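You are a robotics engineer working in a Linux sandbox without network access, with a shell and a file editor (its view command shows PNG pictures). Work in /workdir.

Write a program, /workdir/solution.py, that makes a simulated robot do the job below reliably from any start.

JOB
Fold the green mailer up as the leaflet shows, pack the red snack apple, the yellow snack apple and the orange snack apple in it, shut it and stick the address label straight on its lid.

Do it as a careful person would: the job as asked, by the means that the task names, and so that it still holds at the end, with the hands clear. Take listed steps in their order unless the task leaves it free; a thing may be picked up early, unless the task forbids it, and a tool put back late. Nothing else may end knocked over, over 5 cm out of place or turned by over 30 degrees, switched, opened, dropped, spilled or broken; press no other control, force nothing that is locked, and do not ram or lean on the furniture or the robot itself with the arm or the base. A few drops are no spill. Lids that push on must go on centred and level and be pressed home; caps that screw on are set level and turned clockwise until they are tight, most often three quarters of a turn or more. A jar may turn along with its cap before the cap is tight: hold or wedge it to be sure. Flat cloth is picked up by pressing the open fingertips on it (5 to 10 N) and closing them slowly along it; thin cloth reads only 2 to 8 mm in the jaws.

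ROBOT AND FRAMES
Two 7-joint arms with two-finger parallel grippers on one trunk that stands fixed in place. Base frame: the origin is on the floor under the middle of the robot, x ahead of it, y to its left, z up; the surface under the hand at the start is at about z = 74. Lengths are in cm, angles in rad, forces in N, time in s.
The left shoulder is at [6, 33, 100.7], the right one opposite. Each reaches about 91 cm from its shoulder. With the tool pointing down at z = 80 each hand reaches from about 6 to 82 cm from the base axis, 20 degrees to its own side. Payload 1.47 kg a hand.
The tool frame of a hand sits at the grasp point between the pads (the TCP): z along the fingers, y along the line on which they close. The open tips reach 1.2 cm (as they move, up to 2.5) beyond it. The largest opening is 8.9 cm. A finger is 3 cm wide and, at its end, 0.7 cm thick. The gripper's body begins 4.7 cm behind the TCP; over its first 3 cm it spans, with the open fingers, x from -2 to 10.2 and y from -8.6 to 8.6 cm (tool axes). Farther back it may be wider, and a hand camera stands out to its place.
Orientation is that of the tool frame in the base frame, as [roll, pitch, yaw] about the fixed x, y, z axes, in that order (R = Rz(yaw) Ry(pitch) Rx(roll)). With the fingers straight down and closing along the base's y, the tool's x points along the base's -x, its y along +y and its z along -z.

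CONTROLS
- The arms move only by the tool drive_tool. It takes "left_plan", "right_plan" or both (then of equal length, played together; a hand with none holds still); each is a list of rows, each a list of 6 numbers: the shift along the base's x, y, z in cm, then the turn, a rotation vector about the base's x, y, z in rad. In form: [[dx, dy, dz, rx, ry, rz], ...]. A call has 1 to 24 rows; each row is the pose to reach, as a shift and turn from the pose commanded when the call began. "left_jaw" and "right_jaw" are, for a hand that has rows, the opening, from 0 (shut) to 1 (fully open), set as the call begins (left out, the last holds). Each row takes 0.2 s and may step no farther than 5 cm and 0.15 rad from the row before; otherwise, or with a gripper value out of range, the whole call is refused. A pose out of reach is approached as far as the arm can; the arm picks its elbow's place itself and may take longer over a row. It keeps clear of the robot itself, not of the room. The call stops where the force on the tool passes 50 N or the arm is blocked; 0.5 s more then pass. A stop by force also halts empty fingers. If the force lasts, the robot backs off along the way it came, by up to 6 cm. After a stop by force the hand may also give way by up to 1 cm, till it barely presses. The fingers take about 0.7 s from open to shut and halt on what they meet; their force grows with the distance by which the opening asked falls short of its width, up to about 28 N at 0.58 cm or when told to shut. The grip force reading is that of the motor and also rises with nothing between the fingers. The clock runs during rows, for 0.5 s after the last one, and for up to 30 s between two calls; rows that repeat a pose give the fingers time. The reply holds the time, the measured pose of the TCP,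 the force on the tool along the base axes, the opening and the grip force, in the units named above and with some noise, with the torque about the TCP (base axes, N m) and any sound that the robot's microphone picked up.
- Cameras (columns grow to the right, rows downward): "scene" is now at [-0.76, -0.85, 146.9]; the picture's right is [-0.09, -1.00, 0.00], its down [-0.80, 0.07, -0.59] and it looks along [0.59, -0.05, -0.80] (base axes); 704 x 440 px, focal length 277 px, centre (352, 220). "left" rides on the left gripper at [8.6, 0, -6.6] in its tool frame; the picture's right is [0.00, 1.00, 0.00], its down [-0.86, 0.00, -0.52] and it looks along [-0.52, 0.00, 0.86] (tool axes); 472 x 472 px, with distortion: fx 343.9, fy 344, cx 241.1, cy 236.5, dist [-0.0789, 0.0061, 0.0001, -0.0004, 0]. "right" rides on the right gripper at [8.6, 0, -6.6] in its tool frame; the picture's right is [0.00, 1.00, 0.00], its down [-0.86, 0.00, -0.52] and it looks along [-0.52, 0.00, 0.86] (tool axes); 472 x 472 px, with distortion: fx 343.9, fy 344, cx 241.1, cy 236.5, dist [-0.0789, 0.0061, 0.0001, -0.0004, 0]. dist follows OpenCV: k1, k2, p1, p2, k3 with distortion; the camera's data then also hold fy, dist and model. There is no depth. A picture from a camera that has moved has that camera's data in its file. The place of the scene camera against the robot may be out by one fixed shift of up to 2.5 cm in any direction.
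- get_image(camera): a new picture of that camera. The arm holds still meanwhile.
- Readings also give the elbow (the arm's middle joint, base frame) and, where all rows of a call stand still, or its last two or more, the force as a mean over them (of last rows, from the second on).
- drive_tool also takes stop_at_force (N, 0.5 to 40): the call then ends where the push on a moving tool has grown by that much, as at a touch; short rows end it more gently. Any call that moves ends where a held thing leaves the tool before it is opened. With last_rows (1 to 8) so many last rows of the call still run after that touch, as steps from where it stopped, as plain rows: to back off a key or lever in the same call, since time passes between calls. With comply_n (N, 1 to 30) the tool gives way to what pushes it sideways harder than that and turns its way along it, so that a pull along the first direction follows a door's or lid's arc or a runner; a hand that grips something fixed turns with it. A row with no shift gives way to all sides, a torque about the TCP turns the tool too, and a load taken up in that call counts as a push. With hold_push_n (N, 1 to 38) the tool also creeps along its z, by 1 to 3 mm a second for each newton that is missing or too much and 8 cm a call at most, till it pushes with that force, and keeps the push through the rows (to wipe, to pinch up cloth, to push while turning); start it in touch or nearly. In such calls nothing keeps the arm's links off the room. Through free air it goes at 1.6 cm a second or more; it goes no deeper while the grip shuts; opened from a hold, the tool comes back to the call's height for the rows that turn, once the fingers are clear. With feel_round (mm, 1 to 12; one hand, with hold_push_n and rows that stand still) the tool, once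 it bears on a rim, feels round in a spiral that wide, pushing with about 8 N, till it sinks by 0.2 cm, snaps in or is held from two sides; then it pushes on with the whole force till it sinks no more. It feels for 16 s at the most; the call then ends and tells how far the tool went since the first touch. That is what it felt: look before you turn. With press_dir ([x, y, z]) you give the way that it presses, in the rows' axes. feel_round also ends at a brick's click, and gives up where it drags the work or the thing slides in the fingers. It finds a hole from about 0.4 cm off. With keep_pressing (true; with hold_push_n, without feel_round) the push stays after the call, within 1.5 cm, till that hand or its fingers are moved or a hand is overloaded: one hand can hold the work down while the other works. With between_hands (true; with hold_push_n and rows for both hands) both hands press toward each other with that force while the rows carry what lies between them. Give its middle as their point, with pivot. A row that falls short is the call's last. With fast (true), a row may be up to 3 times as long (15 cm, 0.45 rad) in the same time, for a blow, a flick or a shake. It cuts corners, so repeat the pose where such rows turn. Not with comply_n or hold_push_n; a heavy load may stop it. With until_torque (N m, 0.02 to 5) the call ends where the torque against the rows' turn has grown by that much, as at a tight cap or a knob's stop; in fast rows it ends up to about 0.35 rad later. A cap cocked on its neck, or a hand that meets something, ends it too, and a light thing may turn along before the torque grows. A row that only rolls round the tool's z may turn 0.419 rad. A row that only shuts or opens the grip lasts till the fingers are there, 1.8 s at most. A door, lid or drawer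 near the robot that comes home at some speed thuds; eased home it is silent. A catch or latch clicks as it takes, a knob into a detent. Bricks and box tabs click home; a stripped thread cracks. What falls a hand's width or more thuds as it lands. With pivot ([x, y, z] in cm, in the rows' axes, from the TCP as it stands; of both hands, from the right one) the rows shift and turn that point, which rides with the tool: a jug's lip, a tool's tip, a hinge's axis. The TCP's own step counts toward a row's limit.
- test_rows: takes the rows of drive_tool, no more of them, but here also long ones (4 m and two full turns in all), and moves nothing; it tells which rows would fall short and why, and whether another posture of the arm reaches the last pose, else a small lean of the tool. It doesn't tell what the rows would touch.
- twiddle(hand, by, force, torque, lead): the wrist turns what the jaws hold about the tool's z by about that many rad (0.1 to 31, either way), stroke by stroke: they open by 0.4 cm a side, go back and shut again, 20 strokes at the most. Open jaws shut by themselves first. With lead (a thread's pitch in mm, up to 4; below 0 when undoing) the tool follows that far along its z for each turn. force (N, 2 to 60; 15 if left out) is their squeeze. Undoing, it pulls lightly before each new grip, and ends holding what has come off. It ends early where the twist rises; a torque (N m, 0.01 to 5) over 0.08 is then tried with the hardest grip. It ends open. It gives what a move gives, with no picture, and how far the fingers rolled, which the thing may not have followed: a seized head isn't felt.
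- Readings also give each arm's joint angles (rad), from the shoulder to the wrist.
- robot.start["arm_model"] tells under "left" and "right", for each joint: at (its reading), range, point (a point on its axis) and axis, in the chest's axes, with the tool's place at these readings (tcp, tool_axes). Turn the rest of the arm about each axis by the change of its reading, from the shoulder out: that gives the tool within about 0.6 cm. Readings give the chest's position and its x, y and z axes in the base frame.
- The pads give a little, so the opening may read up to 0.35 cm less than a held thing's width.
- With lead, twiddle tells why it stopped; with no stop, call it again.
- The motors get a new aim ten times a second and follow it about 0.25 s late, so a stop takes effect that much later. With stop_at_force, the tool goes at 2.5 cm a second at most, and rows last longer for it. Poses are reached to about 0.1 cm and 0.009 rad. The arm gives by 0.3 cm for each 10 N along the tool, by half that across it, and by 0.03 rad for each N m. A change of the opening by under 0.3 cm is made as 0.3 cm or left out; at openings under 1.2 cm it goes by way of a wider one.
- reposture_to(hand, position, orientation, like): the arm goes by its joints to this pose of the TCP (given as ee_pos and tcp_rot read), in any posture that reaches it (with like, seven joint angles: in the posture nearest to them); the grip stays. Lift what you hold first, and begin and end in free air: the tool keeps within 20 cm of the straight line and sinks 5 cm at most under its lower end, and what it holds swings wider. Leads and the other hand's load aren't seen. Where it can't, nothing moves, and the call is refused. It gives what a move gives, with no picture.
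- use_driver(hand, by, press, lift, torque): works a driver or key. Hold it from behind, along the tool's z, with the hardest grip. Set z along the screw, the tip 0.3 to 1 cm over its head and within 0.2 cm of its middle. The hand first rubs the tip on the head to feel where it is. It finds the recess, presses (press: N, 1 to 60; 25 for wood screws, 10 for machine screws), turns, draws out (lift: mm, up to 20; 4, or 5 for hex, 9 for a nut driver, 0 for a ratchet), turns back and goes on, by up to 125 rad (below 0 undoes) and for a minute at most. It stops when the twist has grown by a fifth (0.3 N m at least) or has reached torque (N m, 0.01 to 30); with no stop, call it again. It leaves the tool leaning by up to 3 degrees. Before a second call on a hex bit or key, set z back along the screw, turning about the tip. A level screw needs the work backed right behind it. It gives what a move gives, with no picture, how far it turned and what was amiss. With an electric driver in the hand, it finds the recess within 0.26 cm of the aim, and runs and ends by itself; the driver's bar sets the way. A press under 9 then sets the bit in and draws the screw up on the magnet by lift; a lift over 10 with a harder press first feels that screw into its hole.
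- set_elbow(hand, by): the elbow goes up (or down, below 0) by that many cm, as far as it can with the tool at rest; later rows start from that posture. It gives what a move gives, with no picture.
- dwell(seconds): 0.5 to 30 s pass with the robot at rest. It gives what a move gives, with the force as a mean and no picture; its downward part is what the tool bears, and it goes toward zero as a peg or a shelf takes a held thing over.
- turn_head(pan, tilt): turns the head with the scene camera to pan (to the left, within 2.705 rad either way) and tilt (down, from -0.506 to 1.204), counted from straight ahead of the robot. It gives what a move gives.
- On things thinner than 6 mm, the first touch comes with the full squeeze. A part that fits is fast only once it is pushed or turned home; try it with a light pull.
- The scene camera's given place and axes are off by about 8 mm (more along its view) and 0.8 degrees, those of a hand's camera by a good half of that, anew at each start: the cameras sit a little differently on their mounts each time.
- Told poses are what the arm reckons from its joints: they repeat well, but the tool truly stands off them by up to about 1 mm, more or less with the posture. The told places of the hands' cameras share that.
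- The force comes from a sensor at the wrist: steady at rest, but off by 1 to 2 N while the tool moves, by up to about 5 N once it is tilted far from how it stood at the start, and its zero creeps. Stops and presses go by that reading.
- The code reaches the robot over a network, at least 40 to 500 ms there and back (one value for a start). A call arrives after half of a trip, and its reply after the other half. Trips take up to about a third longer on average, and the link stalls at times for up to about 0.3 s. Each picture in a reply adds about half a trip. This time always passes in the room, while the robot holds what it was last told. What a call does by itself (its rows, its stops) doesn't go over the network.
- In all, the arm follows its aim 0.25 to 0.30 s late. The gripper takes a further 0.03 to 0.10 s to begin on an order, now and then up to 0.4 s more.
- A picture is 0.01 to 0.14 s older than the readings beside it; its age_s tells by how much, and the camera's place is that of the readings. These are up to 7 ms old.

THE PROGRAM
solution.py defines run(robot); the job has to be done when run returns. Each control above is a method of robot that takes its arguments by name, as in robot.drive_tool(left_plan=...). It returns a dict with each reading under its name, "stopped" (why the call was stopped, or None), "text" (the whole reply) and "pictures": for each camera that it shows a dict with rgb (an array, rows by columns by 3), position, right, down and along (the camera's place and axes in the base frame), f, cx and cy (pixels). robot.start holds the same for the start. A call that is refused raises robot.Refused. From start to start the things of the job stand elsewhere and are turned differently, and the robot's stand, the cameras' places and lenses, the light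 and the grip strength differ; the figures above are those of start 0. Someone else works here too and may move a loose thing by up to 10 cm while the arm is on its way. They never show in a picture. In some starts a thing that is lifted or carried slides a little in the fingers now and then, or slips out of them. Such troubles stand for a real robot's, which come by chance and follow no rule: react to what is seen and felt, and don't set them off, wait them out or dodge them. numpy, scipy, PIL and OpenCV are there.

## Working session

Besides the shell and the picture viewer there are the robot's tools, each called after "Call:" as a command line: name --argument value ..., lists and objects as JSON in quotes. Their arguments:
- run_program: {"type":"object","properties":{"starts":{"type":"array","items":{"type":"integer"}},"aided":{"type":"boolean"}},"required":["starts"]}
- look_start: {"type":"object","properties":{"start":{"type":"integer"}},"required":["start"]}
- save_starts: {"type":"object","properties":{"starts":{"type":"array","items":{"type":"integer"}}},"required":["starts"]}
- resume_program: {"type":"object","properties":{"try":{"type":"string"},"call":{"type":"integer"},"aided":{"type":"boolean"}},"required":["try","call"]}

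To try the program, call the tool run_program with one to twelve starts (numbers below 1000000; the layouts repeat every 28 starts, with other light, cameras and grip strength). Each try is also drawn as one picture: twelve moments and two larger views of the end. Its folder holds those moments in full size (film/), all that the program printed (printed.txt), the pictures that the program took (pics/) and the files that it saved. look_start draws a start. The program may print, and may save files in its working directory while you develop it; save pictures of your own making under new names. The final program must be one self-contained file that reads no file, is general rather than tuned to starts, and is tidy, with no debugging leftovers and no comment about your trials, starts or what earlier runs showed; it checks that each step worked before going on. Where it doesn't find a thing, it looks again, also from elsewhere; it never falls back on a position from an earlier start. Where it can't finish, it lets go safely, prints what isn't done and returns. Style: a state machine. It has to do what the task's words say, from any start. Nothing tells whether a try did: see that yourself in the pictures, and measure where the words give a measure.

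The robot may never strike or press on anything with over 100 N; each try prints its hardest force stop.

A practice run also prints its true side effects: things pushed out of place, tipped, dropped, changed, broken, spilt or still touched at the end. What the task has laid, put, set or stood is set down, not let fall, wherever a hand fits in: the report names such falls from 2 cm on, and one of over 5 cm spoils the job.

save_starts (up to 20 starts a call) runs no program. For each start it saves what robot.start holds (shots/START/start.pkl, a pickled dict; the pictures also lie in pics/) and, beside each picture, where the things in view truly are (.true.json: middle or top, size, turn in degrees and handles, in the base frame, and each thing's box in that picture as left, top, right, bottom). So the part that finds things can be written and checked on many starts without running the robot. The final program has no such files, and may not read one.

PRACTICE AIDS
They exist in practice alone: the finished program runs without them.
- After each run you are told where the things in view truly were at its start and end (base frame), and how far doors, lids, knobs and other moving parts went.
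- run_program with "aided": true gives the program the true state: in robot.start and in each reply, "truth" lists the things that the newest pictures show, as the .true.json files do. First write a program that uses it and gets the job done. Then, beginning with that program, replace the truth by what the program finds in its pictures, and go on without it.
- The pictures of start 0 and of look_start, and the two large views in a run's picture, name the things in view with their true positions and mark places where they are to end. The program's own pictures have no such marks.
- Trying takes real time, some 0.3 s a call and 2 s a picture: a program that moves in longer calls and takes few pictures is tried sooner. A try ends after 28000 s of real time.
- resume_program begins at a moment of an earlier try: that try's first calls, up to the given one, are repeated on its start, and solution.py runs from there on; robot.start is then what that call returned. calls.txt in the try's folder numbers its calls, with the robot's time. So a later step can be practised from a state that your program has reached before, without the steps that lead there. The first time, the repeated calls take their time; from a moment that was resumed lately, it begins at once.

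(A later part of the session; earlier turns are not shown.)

```bash
cd /workdir && cat src/e_job.py
```

```text
# ---------------------------------------------------------------- the job

class Job:
    """The state machine. Each state does one step and checks it; the next one follows unless it names another."""

    TRIES = 4

    def __init__(self, robot):
        self.robot, self.bot, self.eyes = robot, Bot(robot, self.clearance), Eyes(robot)
        self.left, self.right = self.bot.arms
        self.room = self.plan = None
        self.worker, self.holder, self.hold_at = self.right, None, None
        self.apples, self.packed, self.load = [], 0, None
        self.pinch, self.labelled = None, False
        left, right = (lambda step, arm=arm: functools.partial(step, arm) for arm in self.bot.arms)
        self.states = {
            'survey': self.survey, 'slide': self.slide, 'back wall': self.back_wall, 'front wall': self.front_wall,
            'right ears': right(self.ears), 'left ears': left(self.ears),
            'left flap': left(self.flap), 'left latch': left(self.latch),
            'right flap': right(self.flap), 'right latch': right(self.latch),
            'place': self.place, 'pack': self.pack, 'right wing': self.right_wing, 'left wing': self.left_wing,
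            'tuck': self.tuck, 'crease': self.crease, 'shut': self.shut,
            'peel': self.peel, 'stick': self.stick, 'smooth': self.smooth}

    def run(self, state='survey'):
        names, failures = [*self.states, 'done'], collections.Counter()
        while state != 'done':
            try:
                state = self.states[state]() or names[names.index(state) + 1]
            except (Trouble, self.robot.Refused) as trouble:
                print(f'{state}: {trouble}')
                failures[state] += 1
                self.back_off(keep_hold=failures[state] == 1)
                if failures[state] == self.TRIES:
                    self.put_label_back()
                    print('Not done:', ', '.join(names[names.index(state):-1]))
                    return
                state = getattr(trouble, 'back_to', None) or state
        print('The mailer is folded, packed, shut and labelled.')

    # Moving about and looking.

    def clearance(self, arm, points):
        """How near points of this arm's hand come to anything that is known."""
        other = self.bot.other(arm)
        gaps = [apart(points, hand_points(other.pose, other.gap)) - 5]
        gaps += [apart(points, [(*apple, TABLE + APPLE)]) - APPLE for apple in self.apples]
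        if self.room:
            gaps += [self.room.clearance(points), apart(points, MAILER.surface(self.eyes.state))]
        return min(gaps)

    def stand_aside(self, *arms):
        for arm in arms or self.bot.arms:
            if arm is self.holder:
                self.let_go()
            if norm(arm.aim.p - aside(arm).p) > 2:
                arm.travel(aside(arm))

    def look(self, hand, *loose):
        self.worker = hand
        lookout(hand, self.eyes.box)
        return self.eyes.track([hand], loose)

    def approach(self, poise, arms, *loose):
        """Goes to poses near the mailer and looks, till the mailer lies where it was expected."""
        for _ in range(3):
            expected = self.eyes.box
            poise(expected)
            if self.eyes.track(arms, loose).near(expected, 1.5, 5):
                return self.eyes.box
        raise Trouble('the mailer does not stay in its place')

    def angle(self, hinge):
        return self.eyes.state[hinge]

    def expect(self, hinge, low, high, back_to=None):
        if not low <= self.angle(hinge) <= high:
            raise Trouble(f'{hinge} stands at {self.angle(hinge):.0f} degrees', back_to)

    def careful(self):
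        return contextlib.suppress(Trouble, self.robot.Refused)

    def back_off(self, keep_hold):
        """Takes the working hands away, sets a carried apple down and looks at what has become of the mailer."""
        for arm in self.bot.arms:
            if arm is not self.holder and arm.pose.p[2] < TABLE + 26:
                with self.careful():
                    if arm.gap < 2 and not (self.pinch and arm is self.left):
                        arm.grip(3)
                    arm.move(arm.aim.back(8), arm.aim.back(10) + 4 * UP)
        with self.careful():
            if self.holder and not (keep_hold and self.holder.gap > 0.12):
                self.let_go()
        with self.careful():
            if self.load:
                self.park('pack' if self.angle(('outer', 1)) > 80 else 'slide')
        with self.careful():
            self.stand_aside(*[arm for arm in self.bot.arms if arm is not self.holder])
            if self.plan:
                self.eyes.track([])
        with self.careful():
            if self.plan:
                self.look(self.bot.other(self.holder) if self.holder else self.worker)
                self.stand_aside(self.worker)

    def put_label_back(self):
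        if self.pinch:
            with self.careful():
                grip = label_grip(self.room.feeder, self.pinch) + UP
                self.left.travel(grip + 10 * UP)
                self.left.move(grip, step=1)
                self.left.grip(4)
                self.left.move(grip.back(8))
                self.stand_aside()

    # Holding the mailer by its lid.

    def hold(self, arm, station):
        if self.holder is not arm:
            if self.holder:
                self.stand_aside(self.holder)
            box = self.approach(lambda box: poise_at_lid(arm, box, self.angle('back'), self.angle('lid')),
                                [arm], 'back')
            self.holder, self.hold_at = arm, (box, self.angle('back'), self.angle('lid'))
            grip_lid(arm, *self.hold_at)
        if not 0.12 < arm.gap < 0.6:
            raise Trouble('the lid is not between the fingers')
        if not station.near(self.hold_at[0], 3, 8):
            self.stand_aside(self.bot.other(arm))
        self.hold_at = (station, *self.hold_at[1:])
        arm.move(lid_grip(arm, *self.hold_at), step=1.5)
        self.eyes.state = placed(self.eyes.state, station)

    def let_go(self):
        """Eases the back wall to where it will stay by itself, and leaves the lid."""
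        arm, self.holder = self.holder, None
        if self.hold_at and 0.12 < arm.gap < 0.6:
            box, back, lid = self.hold_at
            locked = max(self.angle(('outer', 1)), self.angle(('outer', -1))) > 80
            self.eyes.state['back'] = back if locked or back < 80 else BACK_UP['back']
            arm.move(*[lid_grip(arm, box, angle, lid) for angle in np.linspace(back, self.angle('back'), 5)], step=1.5)
        self.eyes.state['wing', 1] = min(self.angle(('wing', 1)), LID_CREASED['wing', 1])
        leave_lid(arm)

    def ready(self, stage, *loose):
        """Makes room for a stage, brings the mailer there by its lid and looks at it."""
        self.clear_way(stage)
        hand = self.plan.hands[stage]
        self.hold(self.bot.other(hand), self.plan.stations[stage])
        return self.look(hand, *loose)

    # The other things on the table.

    def inside(self, apple):
        return self.angle(('outer', 1)) > 80 and (np.abs(self.eyes.box.local((*apple, 0))[:2]) < (10, 6.5)).all()

    def loose_apples(self, view):
        return [apple for apple in spot_apples(view, self.eyes.state) if not self.inside(apple)]

    def find_apples(self):
        """Looks for the apples that are not packed: with the head, and then with the hands."""
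        self.stand_aside(self.right)
        self.apples = self.loose_apples(self.eyes.view('scene'))
        for arm, (x, y) in itertools.product((self.right, self.left), ((12, -45), (32, -40), (32, -12), (8, -15))):
            if len(self.apples) + self.packed >= 3:
                return
            pose = viewpoint(arm, self.room, vec(self.room.edge(0) + x, y * arm.side, TABLE), 130, 30)
            if pose:
                self.stand_aside()
                arm.travel(pose, gap=OPEN)
                self.apples += [apple for apple in self.loose_apples(self.eyes.view(arm.name))
                                if all(norm(apple - known) > 4 for known in self.apples)]
        if len(self.apples) + self.packed < 3:
            raise Trouble('an apple is missing')

    def check_table(self, stage):
        """Looks whether an apple or the feeder has been moved. If so, finds it and plans anew."""
        view = self.eyes.view('scene')
        feeder_moved = feeder_has_left(view, placed(self.eyes.state, self.room.feeder), self.bot.arms)
        if len(self.apples) + self.packed < 3 or self.apples and any(
                all(norm(apple - known) > 4 for known in self.apples) for apple in self.loose_apples(view)):
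            self.find_apples()
        if feeder_moved:
            self.stand_aside()
            if label := spot_label(self.eyes.view('scene'), self.eyes.state):
                self.room.feeder = frame_of(label)
                self.plan.lay_out(stage, None if stage == 'slide' else self.eyes.box)

    def reachable(self, arm, poses):
        """The first of these poses at an apple that the arm reaches from above without touching anything."""
        return next((pose for pose in poses if self.clearance(arm, np.concatenate(
            [hand_points(pose.back(distance), OPEN) for distance in (0, 2, 5)])) > 0.8
            and arm.kinematics.follows([pose + 11 * UP, pose.back(6), pose])), None)

    def pick(self, apple, tool, off=0.0):
        self.apples = [other for other in self.apples if other is not apple]
        for _ in range(3):
            arm, grip = next(((arm, grip) for arm in (self.right, self.left) if (
                grip := self.reachable(arm, apple_grips(arm, apple, tool, off)))), (None, None))
            if not grip:
                raise Trouble('an apple is out of reach')
            if arm is self.left:
                self.stand_aside()
            elif arm is self.holder:
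                self.let_go()
            arm.travel(grip + 11 * UP, gap=OPEN)
            seen = [place for place in self.loose_apples(self.eyes.view(arm.name))
                    if all(norm(place - other) > 3 for other in self.apples)]
            if not seen:
                raise Trouble('an apple is not where it was')
            place = min(seen, key=lambda place: norm(place - apple))
            shift, apple = vec(*(place - apple), 0), place
            if norm(shift) < 2:
                self.load = arm, grip.R
                take_apple(arm, grip + shift)
                return self.check_load()
        raise Trouble('an apple does not stay in its place')

    def check_load(self):
        arm = self.load[0]
        if not 4.3 < arm.gap < 6.3:
            self.load = None
            raise Trouble('there is no apple in the hand')
        return arm

    def park(self, stage):
        arm, tool = self.check_load(), self.load[1]
        for place in self.plan.parking_places(arm.pose.p[:2], self.apples, stage)[:60]:
            put = self.reachable(arm, apple_grips(arm, place, tool, leans=[0]))
            if put:
                arm.travel(put + 9 * UP)
                set_apple_down(self.check_load(), put, 2.5, 2.5)
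                self.load, self.apples = None, self.apples + [place]
                arm.move(put + 11 * UP)
                return
        raise Trouble('there is no place to park an apple')

    def clear_way(self, stage):
        """Parks the apples that stand where a stage needs room."""
        self.check_table(stage)
        while blocking := [apple for apple in self.apples if not self.plan.free_stages(apple, stage)]:
            self.pick(min(blocking, key=lambda apple: apple[1]), axes(-UP, X))
            self.park(stage)

    # The states that fold the box.

    def survey(self):
        """Finds everything, and the errors of the cameras, and plans the work."""
        for arm in self.bot.arms:
            with self.careful():
                arm.swing_to(aside(arm))
        self.stand_aside()
        for pan, tilt in ((None, None), (-0.1, 0.9), (0.3, 0.8), (-0.4, 0.8)):
            if tilt:
                self.robot.turn_head(pan=pan, tilt=tilt)
            views = [self.eyes.view('scene')]
            blank, label = spot_blank(views[0], self.eyes.state), spot_label(views[0], self.eyes.state)
            if blank and label:
                break
        else:
            raise Trouble('the blank or the label is not in sight')
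        self.eyes.state.update(blank)
        self.room = Room(views[0], self.eyes.state, label, spot_apples(views[0], self.eyes.state))
        for arm in self.bot.arms:
            for heading, height in ((205, 27), (320, 20), (80, 27)):
                if pose := viewpoint(arm, self.room, self.eyes.box.point(*PIVOT), heading, height):
                    arm.travel(pose, gap=OPEN)
                    views.append(self.eyes.view(arm.name))
            self.stand_aside(arm)
        self.eyes.calibrate(views)
        label = spot_label(views[0], self.eyes.state) or label
        self.room = Room(views[0], self.eyes.state, label, spot_apples(views[0], self.eyes.state))
        self.find_apples()
        self.plan = Plan(self.bot, self.room)

    def slide(self):
        """Brings the flat blank to the table's edge, with its lid away from the robot."""
        self.check_table('slide')
        strokes = self.plan.slide(self.eyes.box)
        self.clear_way('slide')
        for fingers, way in strokes:
            self.stand_aside()
            blank = self.approach(functools.partial(poise_at_notches, self.bot, fingers), self.bot.arms)
            if not blank.near(way[0], 3, 8):
                raise Trouble('the blank is not where it should be')
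            steer_blank(self.bot, fingers, blend(blank, way[1]) + way[2:])
            self.eyes.state = placed(self.eyes.state, way[-1])
            self.eyes.track(self.bot.arms)
        if not self.eyes.box.near(self.plan.stations['back wall'], 1.5, 4):
            raise Trouble('the blank did not follow the fingers')

    def back_wall(self):
        if self.angle('back') < 40:
            self.clear_way('back wall')
            hand = self.plan.hands['back wall']
            helper = self.bot.other(hand)
            blank = self.approach(functools.partial(poise_at_tuck, hand, helper), [helper])
            if not blank.near(self.plan.stations['back wall'], 2, 6) and self.angle('back') < 10:
                raise Trouble('the blank has been moved', 'slide')
            self.eyes.foresee(BACK_UP, {'back': 25}, loose=['back'])
            get_under_tuck(hand, helper, blank, 12.8 + self.room.edge(blank.y) - blank.x)
            sweep_back_wall(hand, helper, blank)
            self.eyes.track([helper])
        self.expect('back', 40, 75)

    def front_wall(self):
        self.clear_way('front wall')
        hand, station = self.plan.hands['front wall'], self.plan.stations['front wall']
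        helper = self.bot.other(hand)
        if not self.look(hand, 'front').near(station, 2.5, 6):
            self.hold(hand, station)
            self.let_go()
            self.look(hand, 'front')
        if self.angle('front') < 40:
            pin_base(helper, self.eyes.box, 2.5)
            blank = self.eyes.track([hand])
            self.eyes.foresee({'front': 52}, {'front': 20}, loose=['front'])
            raise_front_wall(hand, blank)
            poise_at_front_wall(hand, blank)
            self.eyes.track([hand])
            self.expect('front', 40, 110)
        for force in (27, 31, 35):
            if self.angle('front') < 88.5:
                blank = self.eyes.box
                self.eyes.foresee(FRONT_UP, {'front': 70}, loose=['front', 'back'])
                pin_base(helper, blank, 4.3)
                poise_at_front_wall(hand, blank)
                fold_front_wall(hand, helper, blank, force)
                self.look(hand)
        self.expect('front', 84, 110)

    def ears(self, hand):
        box = self.ready(f'{hand.name} ears')
        done, ears = ears_in(hand.side), [('front ear', hand.side), ('back ear', hand.side)]
        self.eyes.foresee(done, {**done, ears[0]: -41}, {**done, ears[1]: 0}, loose=['front'])
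        fold_ears(hand, box, self.hold_at[1])
        self.look(hand)
        for ear in ears:
            self.expect(ear, 80, 105)

    def curl(self, hand):
        return self.angle(('top', hand.side)) + self.angle(('inner', hand.side))

    def stand_front_wall(self, hand):
        """A front wall that leans out lifts its ears into the side flap's way."""
        for angle in (86, 88):
            if self.angle('front') < 84.5:
                self.eyes.foresee({'front': angle}, loose=['front'])
                nudge_front_wall(hand, self.eyes.box, angle)
                self.look(hand)

    def flap(self, hand):
        """Raises a side flap and curls it over the ears."""
        side = hand.side
        if self.curl(hand) < 35:
            self.ready(f'{hand.name} flap', 'front')
            self.stand_front_wall(hand)
            box, hold_at = self.eyes.box, self.hold_at
            self.eyes.foresee({**raised(side), 'back': 88, 'lid': 3}, {**flap(side, 30, 0, 0), 'back': 88, 'lid': 3},
                              loose=[('outer', side), ('inner', side)])
            self.hold_at = (hold_at[0], 89, 2)
            raise_side(hand, self.holder, box, *hold_at)
            self.look(hand)
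        if self.curl(hand) < 35:
            raise Trouble('the side flap is not curled')

    def latch(self, hand):
        """Latches the side flap inside the box, where its tabs click into the floor."""
        side, clicks = hand.side, self.bot.clicks
        if self.angle(('outer', side)) < 80:
            self.ready(f'{hand.name} latch', 'front', ('outer', side), ('inner', side))
            self.stand_front_wall(hand)
            hold_at, self.hold_at = self.hold_at, (self.hold_at[0], 89, 2)
            stand_back_wall(self.holder, *hold_at)
            self.eyes.state.update(back=88, lid=3)
            box = self.eyes.track([hand])
            self.eyes.foresee(latched(side), sprung(side), loose=['front'])
            latch_side(hand, box, self.curl(hand))
            box = self.look(hand)
            if self.angle(('outer', side)) > 80 and self.bot.clicks == clicks:
                self.eyes.foresee({}, sprung(side))
                seat_side(hand, box)
                self.look(hand)
        self.expect(('outer', side), 85, 95)

    # The states that pack the box and shut it.

    def place(self):
        """Sets the box where it is to be packed, and sees that both sides hold by themselves."""
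        self.ready('pack')
        self.stand_aside(self.left)
        self.eyes.foresee({}, sprung(1), sprung(-1), loose=['back'])
        self.look(self.right)
        for arm in self.bot.arms:
            self.expect(('outer', arm.side), 85, 95, f'{arm.name} latch')

    def pack(self):
        """Counts the apples in the box, and puts the next one where there is most room."""
        self.stand_aside(self.left)
        box = self.approach(functools.partial(look_inside, self.right), [self.right])
        packed = [box.local((*apple, 0))[:2] for apple in spot_apples(self.eyes.views[1], self.eyes.state)
                  if self.inside(apple)]
        self.packed = len(packed)
        if self.packed >= 3:
            self.apples = []
            return None
        self.check_table('pack')
        slot = max(SLOTS, key=lambda slot: min([4.5] + [norm(apple - slot[:2]) for apple in packed]))
        arm = self.pick(min(self.apples, key=lambda apple: norm(apple - box.origin[:2])),
                        slot_pose(box, slot).R, slot[2])
        box = self.approach(lambda box: arm.travel(over_slot(box, slot)), [])
        set_apple_down(self.check_load(), slot_pose(box, slot), 7.5, 0.7)
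        self.load = None
        arm.move(over_slot(box, slot))
        return 'pack'

    def wing(self, hand, box):
        hinge = 'wing', hand.side
        self.eyes.foresee({hinge: 95}, {hinge: 45})
        fold_wing(hand, box)
        self.look(hand)
        self.expect(hinge, 80, 110)

    def right_wing(self):
        self.wing(self.right, self.ready('close'))

    def hold_wing(self):
        """Hands the mailer over to the right hand, which holds the lid together with its wing."""
        if self.holder is not self.right:
            grip_wing(self.right, self.look(self.right))
            if self.holder:
                self.let_go()
            self.holder, self.hold_at = self.right, None
            self.eyes.state['wing', 1] = 172
        if not 0.4 < self.right.gap < 1.2:
            self.let_go()
            raise Trouble('the wing is not between the fingers')
        return self.look(self.left)

    def left_wing(self):
        self.wing(self.left, self.hold_wing())

    def tuck(self):
        box = self.hold_wing()
        self.eyes.foresee(TUCK_CREASED, {'tuck': 30}, loose=['tuck'])
        fold_tuck(self.left, box)
        self.look(self.left)
        self.expect('tuck', 40, 80)

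    def crease(self):
        if self.angle('lid') < 15 or self.holder:
            box = self.hold_wing()
            self.eyes.foresee(LID_CREASED, {**LID_CREASED, 'lid': 0}, loose=['lid'])
            self.holder = None
            crease_lid(self.right, box)
            self.look(self.right)
        self.expect('lid', 15, 60)

    def shut(self):
        if self.angle('lid') < 86:
            lookout(self.left, self.eyes.box)
            box = self.look(self.right)
            self.eyes.foresee(SHUT, AJAR, loose=['lid'])
            shut_lid(self.right, self.left, box)
            self.look(self.right)
        self.expect('lid', 86, 97)
        return 'smooth' if self.labelled else None

    # The states that label it.

    def fit_label(self, label, views):
        state, count = LABEL.fit({**self.eyes.state, **label}, {'x': 1, 'y': 1, 'yaw': 4}, views, 'dark')
        if count < 12:
            raise Trouble('the label does not look as expected')
        return frame_of(state)

    def peel(self):
        self.stand_aside()
        views = [self.eyes.view('scene')]
        label = spot_label(views[0], self.eyes.state)
        if not label:
            raise Trouble('the label is not on its feeder')
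        self.room.feeder = frame_of(label)
        if pose := viewpoint(self.left, self.room, self.room.feeder.point(0, 0, FEEDER_TOP), 230, 17):
            self.left.travel(pose, gap=OPEN)
            views.append(self.eyes.view('left'))
        feeder = self.room.feeder = self.fit_label(label, views)
        pinch = self.plan.pinch(feeder, self.eyes.box)
        poise_at_label(self.left, feeder, pinch)
        if not self.fit_label(placed({}, feeder), [self.eyes.view('scene'), self.eyes.view('left')]).near(feeder, 1, 5):
            raise Trouble('the feeder has been moved')
        peel_label(self.left, feeder, pinch)
        self.pinch = pinch

    def hanging_label(self, spot):
        """Looks at the label as it hangs over the lid. Tells how it sits in the fingers and bends, or None."""
        root = ORIGIN.carried(label_grip(Frame(0, 0, 0), self.pinch, 0), self.left.pose)
        views = [self.eyes.view('scene'), self.eyes.view('left')]
        for heading in (25, 100):
            if pose := viewpoint(self.right, self.room, spot.point(0, 0, LID_TOP + 4), heading, 18):
                self.right.travel(pose, gap=0)
                views.append(self.eyes.view('right'))
        spreads = {'x': 0.5, 'y': 0.5, 'yaw': 6, 'droop': 6, 'sag': 5, 'curl': 2}
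        state, count = LABEL.fit({**self.eyes.state, **HANGING, 'root': root}, spreads, views, 'card', (24, 14, 8, 4, 3))
        return {key: state[key] for key in HANGING} if count >= 20 else None

    def stick(self):
        if self.labelled:
            return
        spot = label_spot(self.look(self.right))
        hover_label(self.left, spot, self.pinch)
        held = self.hanging_label(spot)
        if not held and self.left.gap < 0.015:
            self.pinch = None
            raise Trouble('the label is not in the fingers', 'peel')
        if not label_spot(self.eyes.track([self.right])).near(spot, 1, 4):
            raise Trouble('the mailer has been moved')
        pinch, self.pinch, self.labelled = self.pinch, None, True
        lay_label(self.left, self.right, spot, pinch, held or HANGING)

    def smooth(self):
        """Presses the label down all over, and looks at the finished mailer."""
        self.stand_aside(self.left)
        self.eyes.foresee({}, AJAR, loose=['lid'])
        spot = label_spot(self.look(self.right))
        self.expect('lid', 86, 97, 'shut')
        smooth_label(self.right, spot)
        look_inside(self.right, self.eyes.box)
        spot = label_spot(self.eyes.track([self.right]))
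        state, count = LABEL.fit(placed({**self.eyes.state, 'root': ORIGIN + (LID_TOP - FEEDER_TOP) * UP}, spot),
                                 {'x': 1, 'y': 1, 'yaw': 5}, self.eyes.views, 'card')
        self.stand_aside()
        if count < 15:
            raise Trouble('the label is not seen on the lid')
        if not frame_of(state).near(spot, 1.5, 4):
            print('The label is not quite straight or not quite in its place.')


def run(robot):
    Job(robot).run()
```

Call:
run_program --starts '[7,1,8,14,3,10,12,0]' --aided true

```text
start 7: the program ran to its end; ended at 957 s after 517 calls; force stops 0; side effects: none; picture: runs/049_start7/film.png
truly, at the start (base frame, cm): green mailer middle [48.4, 3.6, 74.1], turned -105.0 degrees; snack apple middle [48.2, -34.5, 76.5], turned -3.0 degrees; green mailer inside top [48.8, 3.5, 74.3], turned -105.0 degrees; snack apple middle [62.7, -37.9, 76.6], turned -105.0 degrees; snack apple middle [61.9, -20.2, 76.6], turned -143.0 degrees; address label middle [60.8, 35.2, 81.5], turned -94.0 degrees; green mailer front wall middle [39.4, 6.0, 74.1], turned to 0.0 degrees (shut 90.0, open 0.0); green mailer left front ear middle [42.8, 18.2, 74.1], turned to -0.0 degrees (shut 90.0, open 0.0); green mailer left outer wall middle [52.0, 16.9, 74.1], turned to -0.0 degrees (shut 90.0, open 0.0); green mailer back wall middle [57.4, 1.1, 74.1], turned to -0.0 degrees (shut 90.0, open 0.0); green mailer left wall top middle [53.0, 20.5, 74.1], turned to 0.0 degrees (shut 90.0, open 0.0); green mailer left back ear middle [60.6, 13.3, 74.1], turned to 0.0 degrees (shut 90.0, open 0.0); green mailer right inner wall middle [42.8, -17.0, 74.1], turned to 0.0 degrees (shut 90.0, open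 0.0); green mailer right front ear middle [36.2, -6.2, 74.1], turned to -0.0 degrees (shut 90.0, open 0.0); green mailer left inner wall middle [54.0, 24.1, 74.1], turned to 0.0 degrees (shut 90.0, open 0.0); green mailer right outer wall middle [44.8, -9.7, 74.1], turned to -0.0 degrees (shut 90.0, open 0.0)
truly, at the end (base frame, cm): address label middle [35.3, 21.8, 74.0], turned -47.0 degrees; green mailer right wall top middle [47.7, -15.9, 81.1], turned to 80.7 degrees (shut 90.0, open 0.0); green mailer right front ear middle [44.4, -15.8, 77.5], turned to 89.5 degrees (shut 90.0, open 0.0); green mailer right outer wall middle [47.7, -16.2, 77.6], turned to 89.7 degrees (shut 90.0, open 0.0); green mailer right inner wall middle [47.7, -15.5, 77.8], turned to 98.6 degrees (shut 90.0, open 0.0); green mailer right lid wing middle [47.9, -14.5, 78.3], turned to 103.2 degrees (shut 90.0, open 0.0)
truly, parts that move: green mailer front wall turns from 90 (shut) to 0 (open) degrees: 0 at the start, -4 to 161.7 on the way, 89.3 at the end; green mailer left front ear turns from 90 (shut) to 0 (open) degrees: -0 at the start, -78.8 to 172 on the way, 89.5 at the end; green mailer left outer wall turns from 90 (shut) to 0 (open) degrees: -0 at the start, -0 to 90.4 on the way, 89.6 at the end; green mailer back wall turns from 90 (shut) to 0 (open) degrees: -0 at the start, -0.7 to 122 on the way, 91 at the end; green mailer left wall top turns from 90 (shut) to 0 (open) degrees: 0 at the start, 0 to 99.3 on the way, 86.1 at the end; green mailer left back ear turns from 90 (shut) to 0 (open) degrees: 0 at the start, 0 to 172 on the way, 89.5 at the end; green mailer right inner wall turns from 90 (shut) to 0 (open) degrees: 0 at the start, -0.1 to 108.6 on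 the way, 98.6 at the end; green mailer right front ear turns from 90 (shut) to 0 (open) degrees: -0 at the start, -78.8 to 172 on the way, 89.5 at the end
smooth: lid stands at 97 degrees
shut: lid stands at 97 degrees
shut: lid stands at 97 degrees
shut: lid stands at 97 degrees
Not done: shut, peel, stick, smooth

start 1: the program ran to its end; ended at 878 s after 513 calls; force stops 0; side effects: none; picture: runs/049_start1/film.png
truly, at the start (base frame, cm): green mailer middle [55.0, -10.7, 74.1], turned -100.0 degrees; snack apple middle [42.9, -32.6, 76.5], turned 164.0 degrees; green mailer inside top [55.4, -10.8, 74.3], turned -100.0 degrees; snack apple middle [57.2, -40.8, 76.6], turned 25.0 degrees; snack apple middle [78.2, -30.3, 76.6], turned 38.0 degrees; address label middle [62.0, 31.3, 81.5], turned -116.0 degrees; green mailer right inner wall middle [51.2, -31.7, 74.1], turned to 0.0 degrees (shut 90.0, open 0.0); green mailer right wall top middle [51.9, -28.0, 74.1], turned to 0.0 degrees (shut 90.0, open 0.0); green mailer right outer wall middle [52.5, -24.3, 74.1], turned to -0.0 degrees (shut 90.0, open 0.0); green mailer right front ear middle [43.7, -21.5, 74.1], turned to -0.0 degrees (shut 90.0, open 0.0); green mailer right back ear middle [61.8, -24.8, 74.1], turned to 0.0 degrees (shut 90.0, open 0.0); green mailer right lid wing middle [71.2, -25.6, 74.1], turned to 0.0 degrees (shut 90.0, open 0.0); green mailer left front ear middle [48.2, 3.4, 74.1], turned to -0.0 degrees (shut 90.0, open 0.0); green mailer front wall middle [45.8, -9.0, 74.1], turned to 0.0 degrees (shut 90.0, open 0.0); green mailer back wall middle [64.2, -12.4, 74.1], turned to -0.0 degrees (shut 90.0, open 0.0); green mailer left outer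 wall middle [57.5, 2.9, 74.1], turned to -0.0 degrees (shut 90.0, open 0.0)
truly, at the end (base frame, cm): address label middle [47.5, -7.6, 81.0], turned -90.0 degrees; green mailer right wall top middle [47.5, -15.8, 81.0], turned to 90.6 degrees (shut 90.0, open 0.0); green mailer right front ear middle [44.2, -15.7, 77.5], turned to 89.5 degrees (shut 90.0, open 0.0); green mailer right outer wall middle [47.5, -16.1, 77.6], turned to 89.6 degrees (shut 90.0, open 0.0); green mailer right inner wall middle [47.5, -15.4, 77.6], turned to 88.8 degrees (shut 90.0, open 0.0); green mailer right lid wing middle [47.7, -14.4, 78.3], turned to 103.1 degrees (shut 90.0, open 0.0)
truly, parts that move: green mailer right inner wall turns from 90 (shut) to 0 (open) degrees: 0 at the start, 0 to 109.2 on the way, 88.8 at the end; green mailer right wall top turns from 90 (shut) to 0 (open) degrees: 0 at the start, 0 to 99.7 on the way, 90.6 at the end; green mailer right outer wall turns from 90 (shut) to 0 (open) degrees: -0 at the start, -0 to 90.4 on the way, 89.6 at the end; green mailer right front ear turns from 90 (shut) to 0 (open) degrees: -0 at the start, -78.8 to 172 on the way, 89.5 at the end; green mailer right back ear turns from 90 (shut) to 0 (open) degrees: 0 at the start, 0 to 172 on the way, 89.5 at the end; green mailer right lid wing turns from 90 (shut) to 0 (open) degrees: 0 at the start, -2.2 to 172 on the way, 103.1 at the end; green mailer left front ear turns from 90 (shut) to 0 (open) degrees: -0 at the start, -78.8 to 172 on the way, 89.5 at the end; green mailer front wall turns from 90 (shut) to 0 (open) degrees: 0 at the start, -4 to 161.6 on the way, 89.3 at the end
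smooth: lid stands at 98 degrees
shut: lid stands at 98 degrees
shut: lid stands at 98 degrees
shut: lid stands at 98 degrees
Not done: shut, peel, stick, smooth

start 8: the program ran to its end; ended at 956 s after 507 calls; force stops 0; side effects: none; picture: runs/049_start8/film.png
truly, at the start (base frame, cm): green mailer middle [50.8, 8.8, 74.1], turned -95.0 degrees; snack apple middle [42.3, -13.4, 76.6], turned -105.0 degrees; green mailer inside top [51.2, 8.8, 74.3], turned -95.0 degrees; snack apple middle [50.6, -23.7, 76.6], turned 142.0 degrees; snack apple middle [69.3, -23.0, 76.6], turned 130.0 degrees; address label middle [67.6, 39.3, 81.5], turned -124.0 degrees; green mailer left front ear middle [42.7, 22.2, 74.1], turned to -0.0 degrees (shut 90.0, open 0.0); green mailer front wall middle [41.5, 9.6, 74.1], turned to 0.0 degrees (shut 90.0, open 0.0); green mailer right inner wall middle [49.0, -12.4, 74.1], turned to -0.0 degrees (shut 90.0, open 0.0); green mailer left outer wall middle [52.0, 22.6, 74.1], turned to -0.0 degrees (shut 90.0, open 0.0); green mailer right wall top middle [49.3, -8.7, 74.1], turned to -0.0 degrees (shut 90.0, open 0.0); green mailer left wall top middle [52.4, 26.4, 74.1], turned to 0.0 degrees (shut 90.0, open 0.0); green mailer right outer wall middle [49.6, -4.9, 74.1], turned to -0.0 degrees (shut 90.0, open 0.0); green mailer right front ear middle [40.5, -2.9, 74.1], turned to -0.0 degrees (shut 90.0, open 0.0); green mailer left inner wall middle [52.7, 30.1, 74.1], turned to 0.0 degrees (shut 90.0, open 0.0); green mailer left back ear middle [61.1, 20.6, 74.1], turned to 0.0 degrees (shut 90.0, open 0.0)
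truly, at the end (base frame, cm): address label middle [67.6, 39.3, 81.5], turned -124.0 degrees; green mailer left wall top middle [51.1, 14.4, 81.1], turned to 88.3 degrees (shut 90.0, open 0.0)
truly, parts that move: green mailer left front ear turns from 90 (shut) to 0 (open) degrees: -0 at the start, -78.4 to 172 on the way, 89.5 at the end; green mailer front wall turns from 90 (shut) to 0 (open) degrees: 0 at the start, -3.8 to 161.5 on the way, 89.3 at the end; green mailer right inner wall turns from 90 (shut) to 0 (open) degrees: -0 at the start, -0 to 109.1 on the way, 90.3 at the end; green mailer left outer wall turns from 90 (shut) to 0 (open) degrees: -0 at the start, -0 to 90.4 on the way, 89.6 at the end; green mailer right wall top turns from 90 (shut) to 0 (open) degrees: -0 at the start, -0 to 99.5 on the way, 89.1 at the end; green mailer left wall top turns from 90 (shut) to 0 (open) degrees: 0 at the start, 0 to 99.4 on the way, 88.3 at the end; green mailer right outer wall turns from 90 (shut) to 0 (open) degrees: -0 at the start, -0 to 90.4 on the way, 89.6 at the end; green mailer right front ear turns from 90 (shut) to 0 (open) degrees: -0 at the start, -78.4 to 172 on the way, 89.5 at the end
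peel: the label is out of reach
peel: the label is out of reach
peel: the label is out of reach
Not done: peel, stick, smooth

start 14: the program ran to its end; ended at 680 s after 377 calls; force stops 0; side effects: none; picture: runs/049_start14/film.png
truly, at the start (base frame, cm): green mailer middle [50.5, -9.0, 74.1], turned -92.0 degrees; snack apple middle [48.9, -54.8, 76.5], turned 156.0 degrees; green mailer inside top [50.9, -9.1, 74.3], turned -92.0 degrees; snack apple middle [50.7, -44.4, 76.6], turned 49.0 degrees; snack apple middle [61.1, -47.5, 76.6], turned -100.0 degrees; address label middle [48.4, 23.8, 81.5], turned -77.0 degrees; green mailer left outer wall middle [51.0, 4.7, 74.1], turned to -0.0 degrees (shut 90.0, open 0.0); green mailer right inner wall middle [49.7, -30.3, 74.1], turned to 0.0 degrees (shut 90.0, open 0.0); green mailer left wall top middle [51.1, 8.5, 74.1], turned to 0.0 degrees (shut 90.0, open 0.0); green mailer left front ear middle [41.7, 3.9, 74.1], turned to -0.0 degrees (shut 90.0, open 0.0); green mailer left back ear middle [60.2, 3.2, 74.1], turned to 0.0 degrees (shut 90.0, open 0.0); green mailer left inner wall middle [51.3, 12.2, 74.1], turned to 0.0 degrees (shut 90.0, open 0.0); green mailer right wall top middle [49.8, -26.6, 74.1], turned to 0.0 degrees (shut 90.0, open 0.0); green mailer front wall middle [41.1, -8.7, 74.1], turned to 0.0 degrees (shut 90.0, open 0.0); green mailer back wall middle [59.8, -9.4, 74.1], turned to -0.0 degrees (shut 90.0, open 0.0); green mailer right outer wall middle [49.9, -22.8, 74.1], turned to -0.0 degrees (shut 90.0, open 0.0)
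truly, at the end (base frame, cm): green mailer middle [45.7, 0.9, 74.1], turned -78.0 degrees; snack apple middle [48.9, -54.8, 76.5], turned 156.0 degrees; green mailer inside top [46.0, 1.0, 74.3], turned -78.0 degrees; snack apple middle [53.5, -47.2, 76.6], turned -13.0 degrees; snack apple middle [61.1, -47.5, 76.6], turned -100.0 degrees; address label middle [48.4, 23.8, 81.5], turned -77.0 degrees; green mailer right inner wall middle [48.1, -10.6, 81.7], turned to 58.6 degrees (shut 90.0, open 0.0); green mailer right wall top middle [48.7, -13.5, 79.8], turned to 43.9 degrees (shut 90.0, open 0.0); green mailer right front ear middle [44.3, -9.6, 77.7], turned to 88.7 degrees (shut 90.0, open 0.0); green mailer right outer wall middle [48.2, -11.4, 76.8], turned to 49.6 degrees (shut 90.0, open 0.0); green mailer right back ear middle [53.3, -7.7, 78.4], turned to 90.1 degrees (shut 90.0, open 0.0); green mailer right lid wing middle [60.7, -7.9, 84.7], turned to 0.0 degrees (shut 90.0, open 0.0); green mailer front wall middle [39.6, -0.3, 77.6], turned to 85.6 degrees (shut 90.0, open 0.0); green mailer lid middle [58.3, 3.6, 84.7], turned to 5.1 degrees (shut 90.0, open 0.0); green mailer back wall middle [53.4, 2.6, 77.0], turned to 54.1 degrees (shut 90.0, open 0.0); green mailer tuck flap middle [62.7, 4.5, 92.3], turned to 0.3 degrees (shut 90.0, open 0.0)
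truly, parts that move: green mailer left outer wall turns from 90 (shut) to 0 (open) degrees: -0 at the start, -0.1 to 90.8 on the way, 49.3 at the end; green mailer right inner wall turns from 90 (shut) to 0 (open) degrees: 0 at the start, 0 to 110.9 on the way, 58.6 at the end; green mailer left wall top turns from 90 (shut) to 0 (open) degrees: 0 at the start, 0 to 75.6 on the way, 40.7 at the end; green mailer left front ear turns from 90 (shut) to 0 (open) degrees: -0 at the start, -78.8 to 172 on the way, 89.3 at the end; green mailer left back ear turns from 90 (shut) to 0 (open) degrees: 0 at the start, 0 to 172 on the way, 93.4 at the end; green mailer left inner wall turns from 90 (shut) to 0 (open) degrees: 0 at the start, 0 to 111.8 on the way, 62.1 at the end; green mailer right wall top turns from 90 (shut) to 0 (open) degrees: 0 at the start, 0 to 87.7 on the way, 43.9 at the end; green mailer front wall turns from 90 (shut) to 0 (open) degrees: 0 at the start, -3.6 to 161.8 on the way, 85.6 at the end
left latch: ('outer', -1) stands at 52 degrees
left latch: the side flap does not roll in
right latch: ('outer', 1) stands at 52 degrees
right latch: the side flap does not roll in
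right latch: the side flap does not roll in
Not done: right latch, place, pack, right wing, left wing, tuck, crease, shut, peel, stick, smooth

start 3: the program ran to its end; ended at 874 s after 525 calls; force stops 0; side effects: none; picture: runs/049_start3/film.png
truly, at the start (base frame, cm): green mailer middle [59.0, -9.3, 74.1], turned 42.0 degrees; snack apple middle [55.5, -49.3, 76.5], turned 77.0 degrees; green mailer inside top [58.7, -9.0, 74.3], turned 42.0 degrees; snack apple middle [48.0, -28.7, 76.6], turned -61.0 degrees; snack apple middle [55.7, -41.2, 76.6], turned 178.0 degrees; address label middle [47.7, 31.8, 81.5], turned -108.0 degrees; green mailer tuck flap middle [40.5, 10.9, 74.1], turned to -0.0 degrees (shut 90.0, open 0.0); green mailer lid middle [46.5, 4.4, 74.1], turned to -0.0 degrees (shut 90.0, open 0.0); green mailer left lid wing middle [37.8, -3.6, 74.1], turned to 0.0 degrees (shut 90.0, open 0.0); green mailer right lid wing middle [55.1, 12.3, 74.1], turned to 0.0 degrees (shut 90.0, open 0.0); green mailer back wall middle [52.6, -2.4, 74.1], turned to -0.0 degrees (shut 90.0, open 0.0); green mailer left inner wall middle [43.2, -23.7, 74.1], turned to 0.0 degrees (shut 90.0, open 0.0); green mailer left back ear middle [43.4, -11.1, 74.1], turned to 0.0 degrees (shut 90.0, open 0.0); green mailer left wall top middle [46.0, -21.2, 74.1], turned to 0.0 degrees (shut 90.0, open 0.0); label feeder middle [50.9, 30.7, 77.7], turned -108.0 degrees; green mailer left front ear middle [55.9, -24.7, 74.1], turned to -0.0 degrees (shut 90.0, open 0.0)
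truly, at the end (base frame, cm): address label middle [45.3, -6.7, 81.0], turned -92.0 degrees; label feeder middle [50.8, 30.7, 77.7], turned -108.0 degrees; green mailer right wall top middle [45.1, -14.8, 81.1], turned to 80.9 degrees (shut 90.0, open 0.0); green mailer right front ear middle [41.8, -14.6, 77.5], turned to 89.5 degrees (shut 90.0, open 0.0); green mailer right outer wall middle [45.1, -15.1, 77.6], turned to 89.7 degrees (shut 90.0, open 0.0); green mailer right inner wall middle [45.1, -14.4, 77.8], turned to 98.4 degrees (shut 90.0, open 0.0); green mailer right lid wing middle [45.3, -13.4, 78.3], turned to 103.2 degrees (shut 90.0, open 0.0)
truly, parts that move: green mailer tuck flap turns from 90 (shut) to 0 (open) degrees: -0 at the start, -0 to 114 on the way, 88.1 at the end; green mailer lid turns from 90 (shut) to 0 (open) degrees: -0 at the start, -1.6 to 91.5 on the way, 91.5 at the end; green mailer left lid wing turns from 90 (shut) to 0 (open) degrees: 0 at the start, -1.2 to 172 on the way, 92.6 at the end; green mailer right lid wing turns from 90 (shut) to 0 (open) degrees: 0 at the start, -3.2 to 172 on the way, 103.2 at the end; green mailer back wall turns from 90 (shut) to 0 (open) degrees: -0 at the start, -0.7 to 122.1 on the way, 90.8 at the end; green mailer left inner wall turns from 90 (shut) to 0 (open) degrees: 0 at the start, 0 to 109 on the way, 98.1 at the end; green mailer left back ear turns from 90 (shut) to 0 (open) degrees: 0 at the start, 0 to 172 on the way, 89.5 at the end; green mailer left wall top turns from 90 (shut) to 0 (open) degrees: 0 at the start, 0 to 99.4 on the way, 81.2 at the end
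The mailer is folded, packed, shut and labelled.

start 10: the program ran to its end; ended at 1037 s after 586 calls; force stops 0; side effects: apple label on the floor; picture: runs/049_start10/film.png
truly, at the start (base frame, cm): green mailer middle [69.5, -5.5, 74.1], turned 62.0 degrees; snack apple middle [49.8, -27.0, 76.5], turned 2.0 degrees; green mailer inside top [69.1, -5.3, 74.3], turned 62.0 degrees; snack apple middle [44.2, -12.8, 76.6], turned 127.0 degrees; snack apple middle [61.6, -42.1, 76.6], turned -170.0 degrees; address label middle [48.1, 32.6, 81.5], turned -81.0 degrees; green mailer left inner wall middle [59.5, -24.3, 74.1], turned to 0.0 degrees (shut 90.0, open 0.0); green mailer left wall top middle [61.3, -21.0, 74.1], turned to 0.0 degrees (shut 90.0, open 0.0); green mailer left back ear middle [55.4, -12.3, 74.1], turned to 0.0 degrees (shut 90.0, open 0.0); green mailer left outer wall middle [63.0, -17.7, 74.1], turned to -0.0 degrees (shut 90.0, open 0.0); green mailer left lid wing middle [47.6, -7.2, 74.1], turned to 0.0 degrees (shut 90.0, open 0.0); green mailer tuck flap middle [45.2, 7.3, 74.1], turned to -0.0 degrees (shut 90.0, open 0.0); green mailer left front ear middle [71.7, -20.9, 74.1], turned to -0.0 degrees (shut 90.0, open 0.0); green mailer lid middle [53.1, 3.2, 74.1], turned to -0.0 degrees (shut 90.0, open 0.0); green mailer right lid wing middle [58.5, 13.6, 74.1], turned to 0.0 degrees (shut 90.0, open 0.0); label feeder middle [51.3, 33.1, 77.7], turned -81.0 degrees
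truly, at the end (base frame, cm): address label middle [17.3, 28.2, 0.0], turned -110.0 degrees; label feeder middle [51.3, 32.9, 77.7], turned -80.0 degrees; green mailer right wall top middle [47.9, -15.9, 81.1], turned to 80.6 degrees (shut 90.0, open 0.0); green mailer right front ear middle [44.6, -15.7, 77.5], turned to 89.5 degrees (shut 90.0, open 0.0); green mailer right outer wall middle [47.9, -16.2, 77.6], turned to 89.7 degrees (shut 90.0, open 0.0); green mailer right inner wall middle [47.9, -15.5, 77.8], turned to 98.7 degrees (shut 90.0, open 0.0); green mailer right lid wing middle [48.1, -14.5, 78.3], turned to 103.2 degrees (shut 90.0, open 0.0)
truly, parts that move: green mailer left inner wall turns from 90 (shut) to 0 (open) degrees: 0 at the start, 0 to 108.6 on the way, 94.8 at the end; green mailer left wall top turns from 90 (shut) to 0 (open) degrees: 0 at the start, 0 to 98.8 on the way, 84.5 at the end; green mailer left back ear turns from 90 (shut) to 0 (open) degrees: 0 at the start, 0 to 172 on the way, 89.5 at the end; green mailer left outer wall turns from 90 (shut) to 0 (open) degrees: -0 at the start, -0 to 90.5 on the way, 89.6 at the end; green mailer left lid wing turns from 90 (shut) to 0 (open) degrees: 0 at the start, -1.9 to 172 on the way, 92.8 at the end; green mailer tuck flap turns from 90 (shut) to 0 (open) degrees: -0 at the start, -1 to 112.1 on the way, 88.3 at the end; green mailer left front ear turns from 90 (shut) to 0 (open) degrees: -0 at the start, -78.5 to 172 on the way, 89.5 at the end; green mailer lid turns from 90 (shut) to 0 (open) degrees: -0 at the start, -1.6 to 91.3 on the way, 91.3 at the end
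right flap: the side flap is not curled
peel: the label does not come off
smooth: lid stands at 98 degrees
shut: lid stands at 98 degrees
shut: lid stands at 98 degrees
shut: lid stands at 98 degrees
Not done: shut, peel, stick, smooth

start 12: the program ran to its end; ended at 923 s after 565 calls; force stops 0; side effects: none; picture: runs/049_start12/film.png
truly, at the start (base frame, cm): green mailer middle [56.6, -8.4, 74.1], turned -105.0 degrees; snack apple middle [46.3, -42.3, 76.5], turned 24.0 degrees; green mailer inside top [57.0, -8.5, 74.3], turned -105.0 degrees; snack apple middle [63.0, -45.3, 76.6], turned 156.0 degrees; snack apple middle [37.6, -35.2, 76.6], turned -30.0 degrees; address label middle [65.0, 24.4, 81.5], turned -65.0 degrees; green mailer left front ear middle [50.9, 6.2, 74.1], turned to -0.0 degrees (shut 90.0, open 0.0); green mailer front wall middle [47.6, -6.0, 74.1], turned to 0.0 degrees (shut 90.0, open 0.0); green mailer left outer wall middle [60.1, 5.0, 74.1], turned to -0.0 degrees (shut 90.0, open 0.0); green mailer left wall top middle [61.1, 8.7, 74.1], turned to 0.0 degrees (shut 90.0, open 0.0); green mailer left inner wall middle [62.0, 12.3, 74.1], turned to 0.0 degrees (shut 90.0, open 0.0); green mailer right inner wall middle [51.1, -29.0, 74.1], turned to 0.0 degrees (shut 90.0, open 0.0); green mailer right wall top middle [52.1, -25.4, 74.1], turned to 0.0 degrees (shut 90.0, open 0.0); green mailer left back ear middle [68.7, 1.5, 74.1], turned to 0.0 degrees (shut 90.0, open 0.0); green mailer right outer wall middle [53.1, -21.7, 74.1], turned to -0.0 degrees (shut 90.0, open 0.0); label feeder middle [68.0, 25.8, 77.7], turned -65.0 degrees
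truly, at the end (base frame, cm): address label middle [44.5, -6.1, 81.0], turned -98.0 degrees; green mailer right wall top middle [43.2, -14.2, 81.1], turned to 80.9 degrees (shut 90.0, open 0.0); green mailer right outer wall middle [43.1, -14.5, 77.6], turned to 89.7 degrees (shut 90.0, open 0.0); green mailer right inner wall middle [43.2, -13.8, 77.8], turned to 98.4 degrees (shut 90.0, open 0.0); green mailer right lid wing middle [43.5, -12.8, 78.3], turned to 103.1 degrees (shut 90.0, open 0.0)
truly, parts that move: green mailer left front ear turns from 90 (shut) to 0 (open) degrees: -0 at the start, -78.9 to 172 on the way, 89.5 at the end; green mailer front wall turns from 90 (shut) to 0 (open) degrees: 0 at the start, -4.2 to 161.9 on the way, 89.4 at the end; green mailer left outer wall turns from 90 (shut) to 0 (open) degrees: -0 at the start, -0 to 90.4 on the way, 89.6 at the end; green mailer left wall top turns from 90 (shut) to 0 (open) degrees: 0 at the start, 0 to 99 on the way, 86.2 at the end; green mailer left inner wall turns from 90 (shut) to 0 (open) degrees: 0 at the start, 0 to 108.2 on the way, 93.2 at the end; green mailer right inner wall turns from 90 (shut) to 0 (open) degrees: 0 at the start, 0 to 108.3 on the way, 98.4 at the end; green mailer right wall top turns from 90 (shut) to 0 (open) degrees: 0 at the start, 0 to 99.6 on the way, 80.9 at the end; green mailer left back ear turns from 90 (shut) to 0 (open) degrees: 0 at the start, 0 to 172 on the way, 89.5 at the end
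slide: the blank did not follow the fingers
The mailer is folded, packed, shut and labelled.

start 0: the program ran to its end; ended at 1015 s after 540 calls; force stops 0; side effects: none; picture: runs/049_start0/film.png
truly, at the start (base frame, cm): green mailer middle [45.1, -10.2, 74.1], turned -107.0 degrees; snack apple middle [42.8, -41.4, 76.5], turned -7.0 degrees; green mailer inside top [45.4, -10.4, 74.3], turned -107.0 degrees; snack apple middle [51.9, -41.7, 76.6], turned 180.0 degrees; snack apple middle [63.5, -30.9, 76.6], turned 178.0 degrees; address label middle [57.5, 27.6, 81.5], turned -112.0 degrees; green mailer left outer wall middle [49.2, 2.9, 74.1], turned to -0.0 degrees (shut 90.0, open 0.0); green mailer left wall top middle [50.3, 6.5, 74.1], turned to 0.0 degrees (shut 90.0, open 0.0); green mailer left inner wall middle [51.4, 10.1, 74.1], turned to 0.0 degrees (shut 90.0, open 0.0); green mailer left back ear middle [57.6, -0.9, 74.1], turned to 0.0 degrees (shut 90.0, open 0.0); green mailer right inner wall middle [38.7, -30.6, 74.1], turned to 0.0 degrees (shut 90.0, open 0.0); green mailer left front ear middle [40.0, 4.6, 74.1], turned to -0.0 degrees (shut 90.0, open 0.0); green mailer right wall top middle [39.8, -27.0, 74.1], turned to 0.0 degrees (shut 90.0, open 0.0); green mailer right back ear middle [50.1, -25.0, 74.1], turned to 0.0 degrees (shut 90.0, open 0.0); green mailer right lid wing middle [59.3, -27.0, 74.1], turned to 0.0 degrees (shut 90.0, open 0.0); green mailer back wall middle [54.0, -13.0, 74.1], turned to -0.0 degrees (shut 90.0, open 0.0)
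truly, at the end (base frame, cm): address label middle [47.5, -7.4, 81.0], turned -91.0 degrees; green mailer right wall top middle [47.4, -15.5, 81.1], turned to 82.6 degrees (shut 90.0, open 0.0); green mailer right front ear middle [44.1, -15.4, 77.5], turned to 89.5 degrees (shut 90.0, open 0.0); green mailer right outer wall middle [47.4, -15.8, 77.6], turned to 89.6 degrees (shut 90.0, open 0.0)
truly, parts that move: green mailer left outer wall turns from 90 (shut) to 0 (open) degrees: -0 at the start, -0 to 90.4 on the way, 89.6 at the end; green mailer left wall top turns from 90 (shut) to 0 (open) degrees: 0 at the start, 0 to 99.3 on the way, 84.8 at the end; green mailer left inner wall turns from 90 (shut) to 0 (open) degrees: 0 at the start, 0 to 109.8 on the way, 94.5 at the end; green mailer left back ear turns from 90 (shut) to 0 (open) degrees: 0 at the start, 0 to 172 on the way, 89.5 at the end; green mailer right inner wall turns from 90 (shut) to 0 (open) degrees: 0 at the start, 0 to 109.8 on the way, 96.7 at the end; green mailer left front ear turns from 90 (shut) to 0 (open) degrees: -0 at the start, -78.8 to 172 on the way, 89.5 at the end; green mailer right wall top turns from 90 (shut) to 0 (open) degrees: 0 at the start, 0 to 99.7 on the way, 82.6 at the end; green mailer right back ear turns from 90 (shut) to 0 (open) degrees: 0 at the start, 0 to 172 on the way, 89.5 at the end
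smooth: lid stands at 98 degrees
shut: lid stands at 98 degrees
shut: lid stands at 98 degrees
shut: lid stands at 98 degrees
Not done: shut, peel, stick, smooth
```

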